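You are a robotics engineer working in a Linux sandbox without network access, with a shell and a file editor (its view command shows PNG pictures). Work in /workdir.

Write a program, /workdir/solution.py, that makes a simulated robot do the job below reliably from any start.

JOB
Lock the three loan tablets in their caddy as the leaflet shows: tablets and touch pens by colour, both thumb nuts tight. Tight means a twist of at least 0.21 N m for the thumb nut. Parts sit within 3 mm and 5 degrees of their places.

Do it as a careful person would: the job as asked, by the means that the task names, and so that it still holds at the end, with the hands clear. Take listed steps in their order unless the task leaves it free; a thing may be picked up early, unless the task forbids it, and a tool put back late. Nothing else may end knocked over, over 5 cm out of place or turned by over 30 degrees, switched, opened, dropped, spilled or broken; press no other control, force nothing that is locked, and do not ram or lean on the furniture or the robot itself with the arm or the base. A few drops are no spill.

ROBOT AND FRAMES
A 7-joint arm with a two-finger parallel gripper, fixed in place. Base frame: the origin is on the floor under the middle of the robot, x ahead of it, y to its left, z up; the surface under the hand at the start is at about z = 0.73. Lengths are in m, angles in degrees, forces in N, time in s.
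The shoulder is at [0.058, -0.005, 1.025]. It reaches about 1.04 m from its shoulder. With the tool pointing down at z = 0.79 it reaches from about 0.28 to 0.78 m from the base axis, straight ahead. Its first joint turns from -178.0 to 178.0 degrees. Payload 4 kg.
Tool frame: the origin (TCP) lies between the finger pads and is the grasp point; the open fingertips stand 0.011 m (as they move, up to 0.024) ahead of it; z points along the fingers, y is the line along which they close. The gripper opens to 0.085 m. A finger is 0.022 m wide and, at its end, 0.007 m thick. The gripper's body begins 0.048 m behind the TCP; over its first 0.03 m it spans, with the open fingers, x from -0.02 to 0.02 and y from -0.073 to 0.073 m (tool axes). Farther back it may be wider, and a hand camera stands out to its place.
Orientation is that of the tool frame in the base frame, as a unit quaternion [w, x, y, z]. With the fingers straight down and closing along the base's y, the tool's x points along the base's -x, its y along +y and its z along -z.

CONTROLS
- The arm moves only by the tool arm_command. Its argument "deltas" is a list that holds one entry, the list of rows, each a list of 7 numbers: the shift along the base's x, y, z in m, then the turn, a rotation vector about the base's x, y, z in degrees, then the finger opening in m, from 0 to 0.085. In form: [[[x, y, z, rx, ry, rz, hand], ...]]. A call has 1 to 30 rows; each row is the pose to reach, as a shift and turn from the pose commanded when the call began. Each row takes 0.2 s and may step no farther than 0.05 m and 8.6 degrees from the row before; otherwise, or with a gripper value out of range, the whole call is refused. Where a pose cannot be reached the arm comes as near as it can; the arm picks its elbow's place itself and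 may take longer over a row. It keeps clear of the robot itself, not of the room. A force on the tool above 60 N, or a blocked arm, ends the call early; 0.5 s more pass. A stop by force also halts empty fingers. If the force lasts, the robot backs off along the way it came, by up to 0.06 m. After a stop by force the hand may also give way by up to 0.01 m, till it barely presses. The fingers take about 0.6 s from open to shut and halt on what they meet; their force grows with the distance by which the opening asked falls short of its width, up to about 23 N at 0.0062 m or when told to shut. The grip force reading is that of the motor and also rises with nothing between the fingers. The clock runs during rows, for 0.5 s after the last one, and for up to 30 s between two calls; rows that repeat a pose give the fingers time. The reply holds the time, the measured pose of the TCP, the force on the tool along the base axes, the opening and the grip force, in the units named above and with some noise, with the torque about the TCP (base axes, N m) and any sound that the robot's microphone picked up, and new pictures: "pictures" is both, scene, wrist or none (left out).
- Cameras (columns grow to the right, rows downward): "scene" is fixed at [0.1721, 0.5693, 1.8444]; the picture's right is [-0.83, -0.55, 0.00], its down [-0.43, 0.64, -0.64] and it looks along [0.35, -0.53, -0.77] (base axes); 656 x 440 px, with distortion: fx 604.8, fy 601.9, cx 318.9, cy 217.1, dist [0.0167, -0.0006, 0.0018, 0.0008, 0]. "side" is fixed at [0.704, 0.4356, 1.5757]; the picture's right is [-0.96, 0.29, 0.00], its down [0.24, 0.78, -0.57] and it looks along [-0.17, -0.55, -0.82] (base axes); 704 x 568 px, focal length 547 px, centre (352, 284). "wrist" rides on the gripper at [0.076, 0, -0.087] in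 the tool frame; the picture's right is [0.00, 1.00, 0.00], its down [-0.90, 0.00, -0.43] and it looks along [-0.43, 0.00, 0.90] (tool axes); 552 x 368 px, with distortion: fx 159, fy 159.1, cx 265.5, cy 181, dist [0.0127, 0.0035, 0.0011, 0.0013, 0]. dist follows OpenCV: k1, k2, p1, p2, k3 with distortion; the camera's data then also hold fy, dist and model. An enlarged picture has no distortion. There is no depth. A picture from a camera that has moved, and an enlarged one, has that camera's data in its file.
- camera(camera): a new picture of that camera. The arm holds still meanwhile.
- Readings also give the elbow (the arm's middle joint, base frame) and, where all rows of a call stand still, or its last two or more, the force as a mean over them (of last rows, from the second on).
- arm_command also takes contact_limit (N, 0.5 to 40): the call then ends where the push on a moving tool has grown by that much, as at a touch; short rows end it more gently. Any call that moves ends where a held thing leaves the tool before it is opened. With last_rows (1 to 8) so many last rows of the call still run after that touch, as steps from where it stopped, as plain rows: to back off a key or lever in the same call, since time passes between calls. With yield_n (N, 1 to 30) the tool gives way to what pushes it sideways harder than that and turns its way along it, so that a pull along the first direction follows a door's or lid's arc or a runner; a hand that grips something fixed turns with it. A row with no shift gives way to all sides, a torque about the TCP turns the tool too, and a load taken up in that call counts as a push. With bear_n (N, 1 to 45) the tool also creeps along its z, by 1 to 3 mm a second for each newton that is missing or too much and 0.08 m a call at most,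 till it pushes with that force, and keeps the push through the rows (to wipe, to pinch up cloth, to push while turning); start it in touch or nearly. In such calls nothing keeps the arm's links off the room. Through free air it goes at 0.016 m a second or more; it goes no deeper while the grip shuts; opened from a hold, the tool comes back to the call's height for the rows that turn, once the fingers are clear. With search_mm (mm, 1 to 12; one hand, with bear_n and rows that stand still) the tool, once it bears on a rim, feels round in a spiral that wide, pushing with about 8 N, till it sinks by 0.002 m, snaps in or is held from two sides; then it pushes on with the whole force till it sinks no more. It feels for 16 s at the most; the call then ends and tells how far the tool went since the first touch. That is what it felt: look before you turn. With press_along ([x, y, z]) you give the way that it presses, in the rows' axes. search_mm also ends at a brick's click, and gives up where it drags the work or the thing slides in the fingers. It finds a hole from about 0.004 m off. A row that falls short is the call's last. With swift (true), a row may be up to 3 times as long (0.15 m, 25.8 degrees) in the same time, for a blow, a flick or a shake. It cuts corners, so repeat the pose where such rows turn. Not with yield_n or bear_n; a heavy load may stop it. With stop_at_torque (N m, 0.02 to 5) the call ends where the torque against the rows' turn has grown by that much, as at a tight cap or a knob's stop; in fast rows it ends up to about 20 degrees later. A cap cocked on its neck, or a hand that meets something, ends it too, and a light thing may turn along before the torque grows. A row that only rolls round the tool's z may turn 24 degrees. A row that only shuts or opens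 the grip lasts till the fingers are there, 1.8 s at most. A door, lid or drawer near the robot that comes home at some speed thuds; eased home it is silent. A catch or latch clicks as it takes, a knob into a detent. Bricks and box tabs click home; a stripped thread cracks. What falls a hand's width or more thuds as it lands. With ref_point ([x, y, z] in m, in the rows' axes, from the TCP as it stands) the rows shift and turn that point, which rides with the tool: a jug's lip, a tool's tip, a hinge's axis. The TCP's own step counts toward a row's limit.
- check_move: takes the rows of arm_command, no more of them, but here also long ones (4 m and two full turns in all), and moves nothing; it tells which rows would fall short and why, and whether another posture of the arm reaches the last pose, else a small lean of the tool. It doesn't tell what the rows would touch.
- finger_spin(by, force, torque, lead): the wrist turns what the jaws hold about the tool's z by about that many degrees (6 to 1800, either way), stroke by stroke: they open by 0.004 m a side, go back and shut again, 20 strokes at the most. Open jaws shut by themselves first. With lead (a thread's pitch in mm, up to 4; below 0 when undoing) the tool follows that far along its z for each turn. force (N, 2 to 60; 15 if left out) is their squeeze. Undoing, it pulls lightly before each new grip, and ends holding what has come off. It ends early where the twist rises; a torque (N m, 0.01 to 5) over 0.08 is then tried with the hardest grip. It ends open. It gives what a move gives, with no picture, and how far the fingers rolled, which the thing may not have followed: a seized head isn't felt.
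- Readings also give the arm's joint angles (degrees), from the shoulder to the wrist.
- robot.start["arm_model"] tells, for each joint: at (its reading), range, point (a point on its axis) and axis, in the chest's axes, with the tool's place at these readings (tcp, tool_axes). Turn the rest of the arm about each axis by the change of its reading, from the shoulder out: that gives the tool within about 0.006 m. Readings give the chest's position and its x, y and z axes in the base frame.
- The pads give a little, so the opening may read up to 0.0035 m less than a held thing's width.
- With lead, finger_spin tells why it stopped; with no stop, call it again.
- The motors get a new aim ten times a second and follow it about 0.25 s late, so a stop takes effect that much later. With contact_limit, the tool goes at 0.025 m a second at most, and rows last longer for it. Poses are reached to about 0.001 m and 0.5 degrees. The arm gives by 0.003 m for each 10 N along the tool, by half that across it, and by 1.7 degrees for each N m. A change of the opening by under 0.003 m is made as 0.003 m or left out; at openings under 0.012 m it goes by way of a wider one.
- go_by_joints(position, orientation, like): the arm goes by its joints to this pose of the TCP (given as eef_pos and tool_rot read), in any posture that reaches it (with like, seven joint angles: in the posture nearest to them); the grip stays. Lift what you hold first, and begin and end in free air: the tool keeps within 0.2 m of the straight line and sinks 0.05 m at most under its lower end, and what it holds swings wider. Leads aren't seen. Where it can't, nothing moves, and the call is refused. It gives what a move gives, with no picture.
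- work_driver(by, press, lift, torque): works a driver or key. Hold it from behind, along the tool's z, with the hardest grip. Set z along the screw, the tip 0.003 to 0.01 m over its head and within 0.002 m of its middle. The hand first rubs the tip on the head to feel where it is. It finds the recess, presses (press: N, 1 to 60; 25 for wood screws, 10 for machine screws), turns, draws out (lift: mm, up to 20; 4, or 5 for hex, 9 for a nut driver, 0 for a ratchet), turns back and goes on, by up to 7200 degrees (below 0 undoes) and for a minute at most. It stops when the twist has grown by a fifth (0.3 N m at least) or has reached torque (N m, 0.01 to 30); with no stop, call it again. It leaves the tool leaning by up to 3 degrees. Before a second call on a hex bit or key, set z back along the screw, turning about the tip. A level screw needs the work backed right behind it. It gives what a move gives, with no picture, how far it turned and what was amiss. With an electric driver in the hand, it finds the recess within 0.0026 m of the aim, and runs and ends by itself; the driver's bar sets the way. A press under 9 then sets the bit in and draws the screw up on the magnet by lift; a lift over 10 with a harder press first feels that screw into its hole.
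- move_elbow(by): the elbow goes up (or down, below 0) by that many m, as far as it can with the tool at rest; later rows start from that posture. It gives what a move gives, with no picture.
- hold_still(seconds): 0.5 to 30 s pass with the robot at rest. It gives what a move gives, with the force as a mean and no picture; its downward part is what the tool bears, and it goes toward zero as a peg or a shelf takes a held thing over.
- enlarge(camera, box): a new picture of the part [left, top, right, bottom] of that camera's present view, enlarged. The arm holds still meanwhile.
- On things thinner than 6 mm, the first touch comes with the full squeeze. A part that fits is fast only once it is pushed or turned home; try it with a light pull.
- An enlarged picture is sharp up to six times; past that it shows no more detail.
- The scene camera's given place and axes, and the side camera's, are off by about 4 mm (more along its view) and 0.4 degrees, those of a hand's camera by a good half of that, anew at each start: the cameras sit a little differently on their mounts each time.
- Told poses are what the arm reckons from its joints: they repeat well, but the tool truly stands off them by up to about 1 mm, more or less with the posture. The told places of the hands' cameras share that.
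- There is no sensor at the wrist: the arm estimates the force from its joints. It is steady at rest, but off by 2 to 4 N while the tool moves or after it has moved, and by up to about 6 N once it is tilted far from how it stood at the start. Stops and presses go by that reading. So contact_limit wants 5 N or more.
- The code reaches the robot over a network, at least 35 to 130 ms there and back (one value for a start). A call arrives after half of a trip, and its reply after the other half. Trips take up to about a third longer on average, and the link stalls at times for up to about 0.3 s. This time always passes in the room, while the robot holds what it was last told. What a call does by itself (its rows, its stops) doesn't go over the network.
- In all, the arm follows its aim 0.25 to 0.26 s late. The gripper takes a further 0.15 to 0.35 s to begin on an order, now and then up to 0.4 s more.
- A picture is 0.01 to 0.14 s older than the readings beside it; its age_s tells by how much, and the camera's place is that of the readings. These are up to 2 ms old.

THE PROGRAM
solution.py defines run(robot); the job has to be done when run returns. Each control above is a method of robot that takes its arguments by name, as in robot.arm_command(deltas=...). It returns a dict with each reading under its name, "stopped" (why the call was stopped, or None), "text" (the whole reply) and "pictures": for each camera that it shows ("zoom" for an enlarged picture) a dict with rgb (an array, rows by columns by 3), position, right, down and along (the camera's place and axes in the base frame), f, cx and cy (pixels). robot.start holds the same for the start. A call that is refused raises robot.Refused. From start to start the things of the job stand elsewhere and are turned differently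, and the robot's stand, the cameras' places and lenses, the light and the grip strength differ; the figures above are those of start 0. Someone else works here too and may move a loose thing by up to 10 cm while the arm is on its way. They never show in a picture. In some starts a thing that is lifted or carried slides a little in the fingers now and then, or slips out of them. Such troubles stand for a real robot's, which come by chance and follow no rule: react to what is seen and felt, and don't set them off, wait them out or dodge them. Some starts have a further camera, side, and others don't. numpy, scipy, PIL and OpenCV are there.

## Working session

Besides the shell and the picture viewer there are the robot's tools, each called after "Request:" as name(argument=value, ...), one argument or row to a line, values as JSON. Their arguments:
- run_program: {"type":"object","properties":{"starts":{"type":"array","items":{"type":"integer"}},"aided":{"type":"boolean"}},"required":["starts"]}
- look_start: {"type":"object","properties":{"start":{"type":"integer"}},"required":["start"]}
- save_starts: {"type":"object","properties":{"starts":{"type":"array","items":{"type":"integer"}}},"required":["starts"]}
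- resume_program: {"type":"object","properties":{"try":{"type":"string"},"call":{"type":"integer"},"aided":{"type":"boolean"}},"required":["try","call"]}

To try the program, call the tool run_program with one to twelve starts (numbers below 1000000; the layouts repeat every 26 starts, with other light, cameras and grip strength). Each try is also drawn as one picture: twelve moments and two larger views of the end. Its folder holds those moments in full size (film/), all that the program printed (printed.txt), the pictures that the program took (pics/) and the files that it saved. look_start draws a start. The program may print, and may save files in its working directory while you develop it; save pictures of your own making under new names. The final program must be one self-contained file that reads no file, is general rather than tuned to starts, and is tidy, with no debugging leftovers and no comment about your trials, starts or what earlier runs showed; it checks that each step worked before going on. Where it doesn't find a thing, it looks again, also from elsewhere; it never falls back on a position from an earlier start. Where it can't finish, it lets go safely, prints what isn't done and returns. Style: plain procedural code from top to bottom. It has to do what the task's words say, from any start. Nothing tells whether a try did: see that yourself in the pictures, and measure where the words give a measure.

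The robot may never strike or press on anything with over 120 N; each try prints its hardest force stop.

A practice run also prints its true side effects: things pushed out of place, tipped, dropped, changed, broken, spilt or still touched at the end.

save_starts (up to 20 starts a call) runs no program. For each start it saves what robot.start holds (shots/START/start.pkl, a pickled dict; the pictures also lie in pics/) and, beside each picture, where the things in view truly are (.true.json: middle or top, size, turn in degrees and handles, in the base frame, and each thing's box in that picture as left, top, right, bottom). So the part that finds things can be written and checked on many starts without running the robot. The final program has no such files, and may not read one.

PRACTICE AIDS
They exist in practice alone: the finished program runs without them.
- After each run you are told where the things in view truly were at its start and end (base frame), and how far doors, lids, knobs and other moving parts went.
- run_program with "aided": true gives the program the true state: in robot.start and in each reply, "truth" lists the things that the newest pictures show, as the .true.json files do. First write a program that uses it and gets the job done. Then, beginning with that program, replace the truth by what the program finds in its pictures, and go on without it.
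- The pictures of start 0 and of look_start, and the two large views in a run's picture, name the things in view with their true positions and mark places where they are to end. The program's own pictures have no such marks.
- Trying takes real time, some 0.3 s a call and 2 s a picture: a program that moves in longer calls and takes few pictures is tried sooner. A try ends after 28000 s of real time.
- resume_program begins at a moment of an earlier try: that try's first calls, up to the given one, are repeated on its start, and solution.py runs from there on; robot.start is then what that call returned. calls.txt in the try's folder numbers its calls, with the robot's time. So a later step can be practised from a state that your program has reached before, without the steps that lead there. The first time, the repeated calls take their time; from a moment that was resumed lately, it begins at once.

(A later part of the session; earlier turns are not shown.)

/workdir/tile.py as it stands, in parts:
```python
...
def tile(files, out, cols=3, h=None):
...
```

View /workdir/pics/t.png

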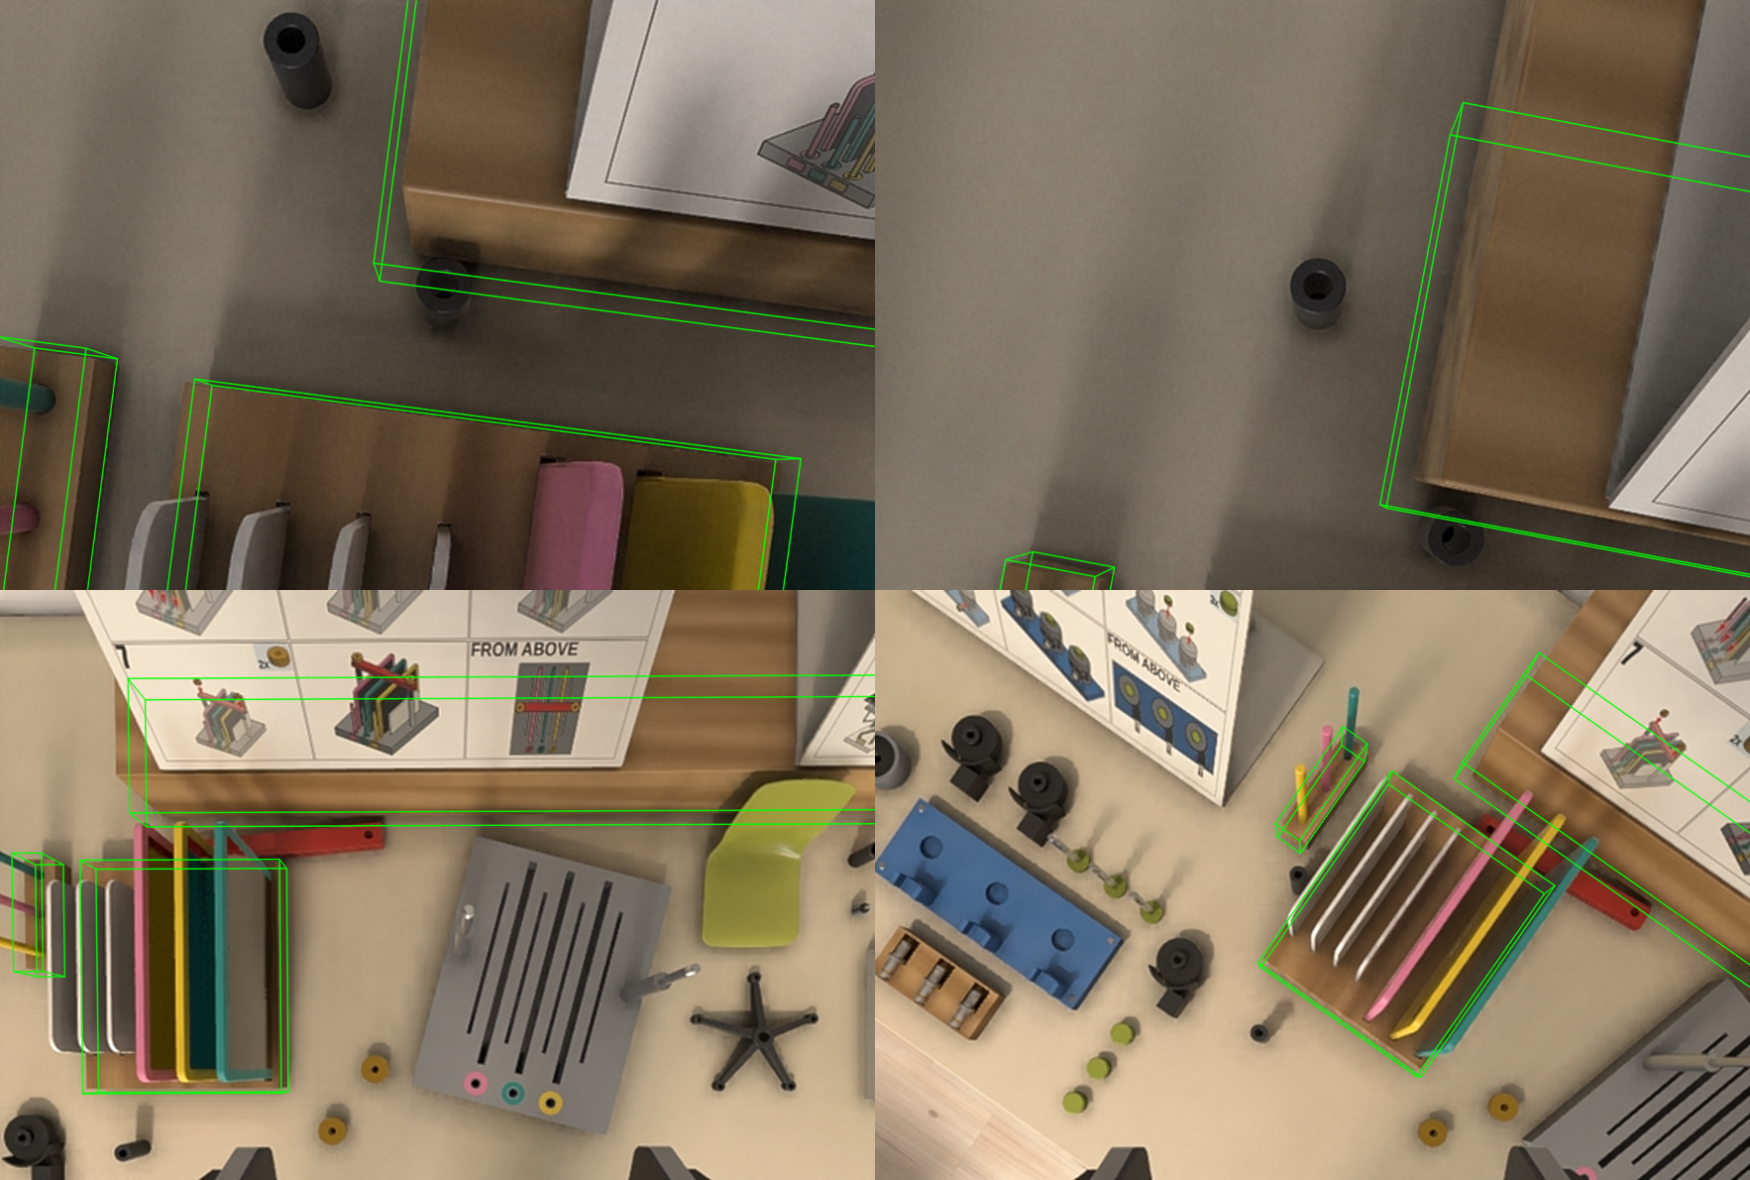

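```bash
cd /workdir && python3 -c "
import cv2; print(cv2.imread('pics/t.png').shape)" && cat tile.py && cat > tri.py <<'E'
import pickle,numpy as np
from scipy.spatial.transform import Rotation as Rot
def rz(a): return Rot.from_euler('z',a,degrees=True).as_matrix()
V=[]
for s,tag,k in [(18,'spacer sleeve',0),(18,'spacer sleeve',1),(24,'survey0',0),(24,'survey35',0)]:
    L=pickle.load(open(f'runs/019_start{s}/log.pkl','rb')); T=L[0]['truth']
    c=[l for l in L[1:] if l['tag']==tag][k]['pic']; print(c['rgb'].shape)
    tabs=[t for t in T if t['name']=='loan tablet']; o=np.mean([t['centre'] for t in tabs],0)*[1,1,0]; R=rz(tabs[0]['yaw']+90)
    V.append((c,o,R))
def ray(x,y):
    i=(x>875)+2*(y>590); c,o,R=V[i]; k=c['rgb'].shape[0]/590
    u=(x%875+.5)*k-.5; v=(y%590+.5)*k-.5
    d=c['along']+c['right']*(u-c['cx'])/c['f']+c['down']*(v-c['cy'])/c['f']
    return R.T@(c['position']-o),R.T@d/np.linalg.norm(d)
def tri(*px):
    A=[];b=[]
    for p in px:
        o,d=ray(*p); M=np.eye(3)-np.outer(d,d); A.append(M); b.append(M@o)
    x=np.linalg.lstsq(np.vstack(A),np.hstack(b),rcond=None); return x[0].round(4),np.sqrt(x[1]).round(4)
def at(p,z):
    o,d=ray(*p); return (o+d*(z-o[2])/d[2]).round(4)
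print('top',tri((404,186),(1445,484),(118,773),(1497,731)))
print('bot',at((412,250),.73),at((1420,481),.73),at((1463,765),.73),at((500,826+0),.73))
print('leaf',tri((566,198),(1609,503),(160,768),(1541,752)))
print('leaf2',at((1222,806),.73),at((1323,663),.73))
print('rack',at((186,384),.754),at((1258,963),.754),at((1421,1075),.754),at((288,1090),.754),at((288,1090),.73))
E
python3 tri.py
```

```text
(1180, 1750, 3)
import sys, cv2, numpy as np
def tile(files, out, cols=3, h=None):
    ims=[cv2.imread(f) if isinstance(f,str) else f for f in files]
    if h: ims=[cv2.resize(i,(int(i.shape[1]*h/i.shape[0]),h),interpolation=cv2.INTER_CUBIC if h>i.shape[0] else cv2.INTER_AREA) for i in ims]
    H=max(i.shape[0] for i in ims); W=max(i.shape[1] for i in ims)
    rows=(len(ims)+cols-1)//cols
    o=np.zeros((rows*H,cols*W,3),np.uint8)
    for k,i in enumerate(ims):
        o[k//cols*H:k//cols*H+i.shape[0],k%cols*W:k%cols*W+i.shape[1]]=i
    cv2.imwrite(out,o)
if __name__=='__main__':
    tile(sys.argv[4:],sys.argv[1],int(sys.argv[2]),int(sys.argv[3]) or None)
(372, 552, 3)
(372, 552, 3)
(372, 552, 3)
(372, 552, 3)
top (array([0.1787, 0.0869, 0.8023]), array([0.0057]))
bot [0.1774 0.0898 0.73  ] [0.1759 0.0873 0.73  ] [0.1823 0.1005 0.73  ] [ 0.1638 -0.2796  0.73  ]
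leaf (array([0.1803, 0.0424, 0.8091]), array([0.0039]))
leaf2 [-0.0021  0.2875  0.73  ] [0.1854 0.2862 0.73  ]
rack [0.1178 0.1575 0.754 ] [-0.1206  0.1543  0.754 ] [-0.1188 -0.0496  0.754 ] [-0.1175 -0.0573  0.754 ] [-0.1186 -0.0501  0.73  ]
```

```bash
cd /workdir && cat > stn2.py <<'E'
import pickle,glob,numpy as np,cv2,sys
from scipy.spatial.transform import Rotation as Rot
from tile import tile
def proj(c,P):
    v=np.array(P)-c['position']; z=v@np.array(c['along'])
    return np.stack([c['cx']+c['f']*(v@np.array(c['right']))/z,c['cy']+c.get('fy',c['f'])*(v@np.array(c['down']))/z],-1)
def rz(a): return Rot.from_euler('z',a,degrees=True).as_matrix()
def ry(a): return Rot.from_euler('y',a,degrees=True).as_matrix()
def draw(im,c,b,R,o,k,col):
    x0,x1,y0,y1,z0,z1=b
    V=np.array([[x,y,z] for x in (x0,x1) for y in (y0,y1) for z in (z0,z1)])
    for i in range(8):
        for b in (1,2,4):
            if not i&b:
                P=np.linspace(V[i],V[i|b],40)@R.T+o; P=P[(P-c['position'])@np.array(c['along'])>.03]
                if len(P)>1: cv2.polylines(im,[((proj(c,P)+.5)*k*8-4).astype(np.int32)],False,col,1,cv2.LINE_AA,3)
ims=[]
for s,tag in eval(sys.argv[1]):
    L=pickle.load(open(f'runs/019_start{s}/log.pkl','rb')); T=L[0]['truth']
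    if tag not in L[0]['pics']: print('none',s,tag); continue
    c=L[0]['pics'][tag]
    tabs=[t for t in T if t['name']=='loan tablet']; o=np.mean([t['centre'] for t in tabs],0)*[1,1,0]; R=rz(tabs[0]['yaw']+90)
    k=1.5; im=cv2.resize(c['rgb'][:,:,::-1],None,fx=k,fy=k,interpolation=cv2.INTER_CUBIC)
    draw(im,c,(.176,.45,-.9,.089,.73,.81),R,o,k,(0,255,0))
    draw(im,c,(0,.002,-.42,.043,0,.5),R@ry(20),o+R@[.18,0,.81],k,(0,0,255))
    draw(im,c,(0,.002,.287,.7,0,.5),R@ry(20),o+R@[0,0,.73],k,(0,0,255))
    Rt=np.array(L[0]['r']['arm_model']['tool_axes']).T; p=L[0]['r']['eef_pos']
    draw(im,c,(.06,.095,-.045,.045,-.115,-.08),Rt,p,k,(255,255,0))
    ims.append(im)
tile(ims,'pics/t.png',2,600)
E
python3 stn2.py "[(1,'scene'),(24,'scene'),(3,'scene'),(3,'side'),(12,'side')]"
```

```text
(no output)
```

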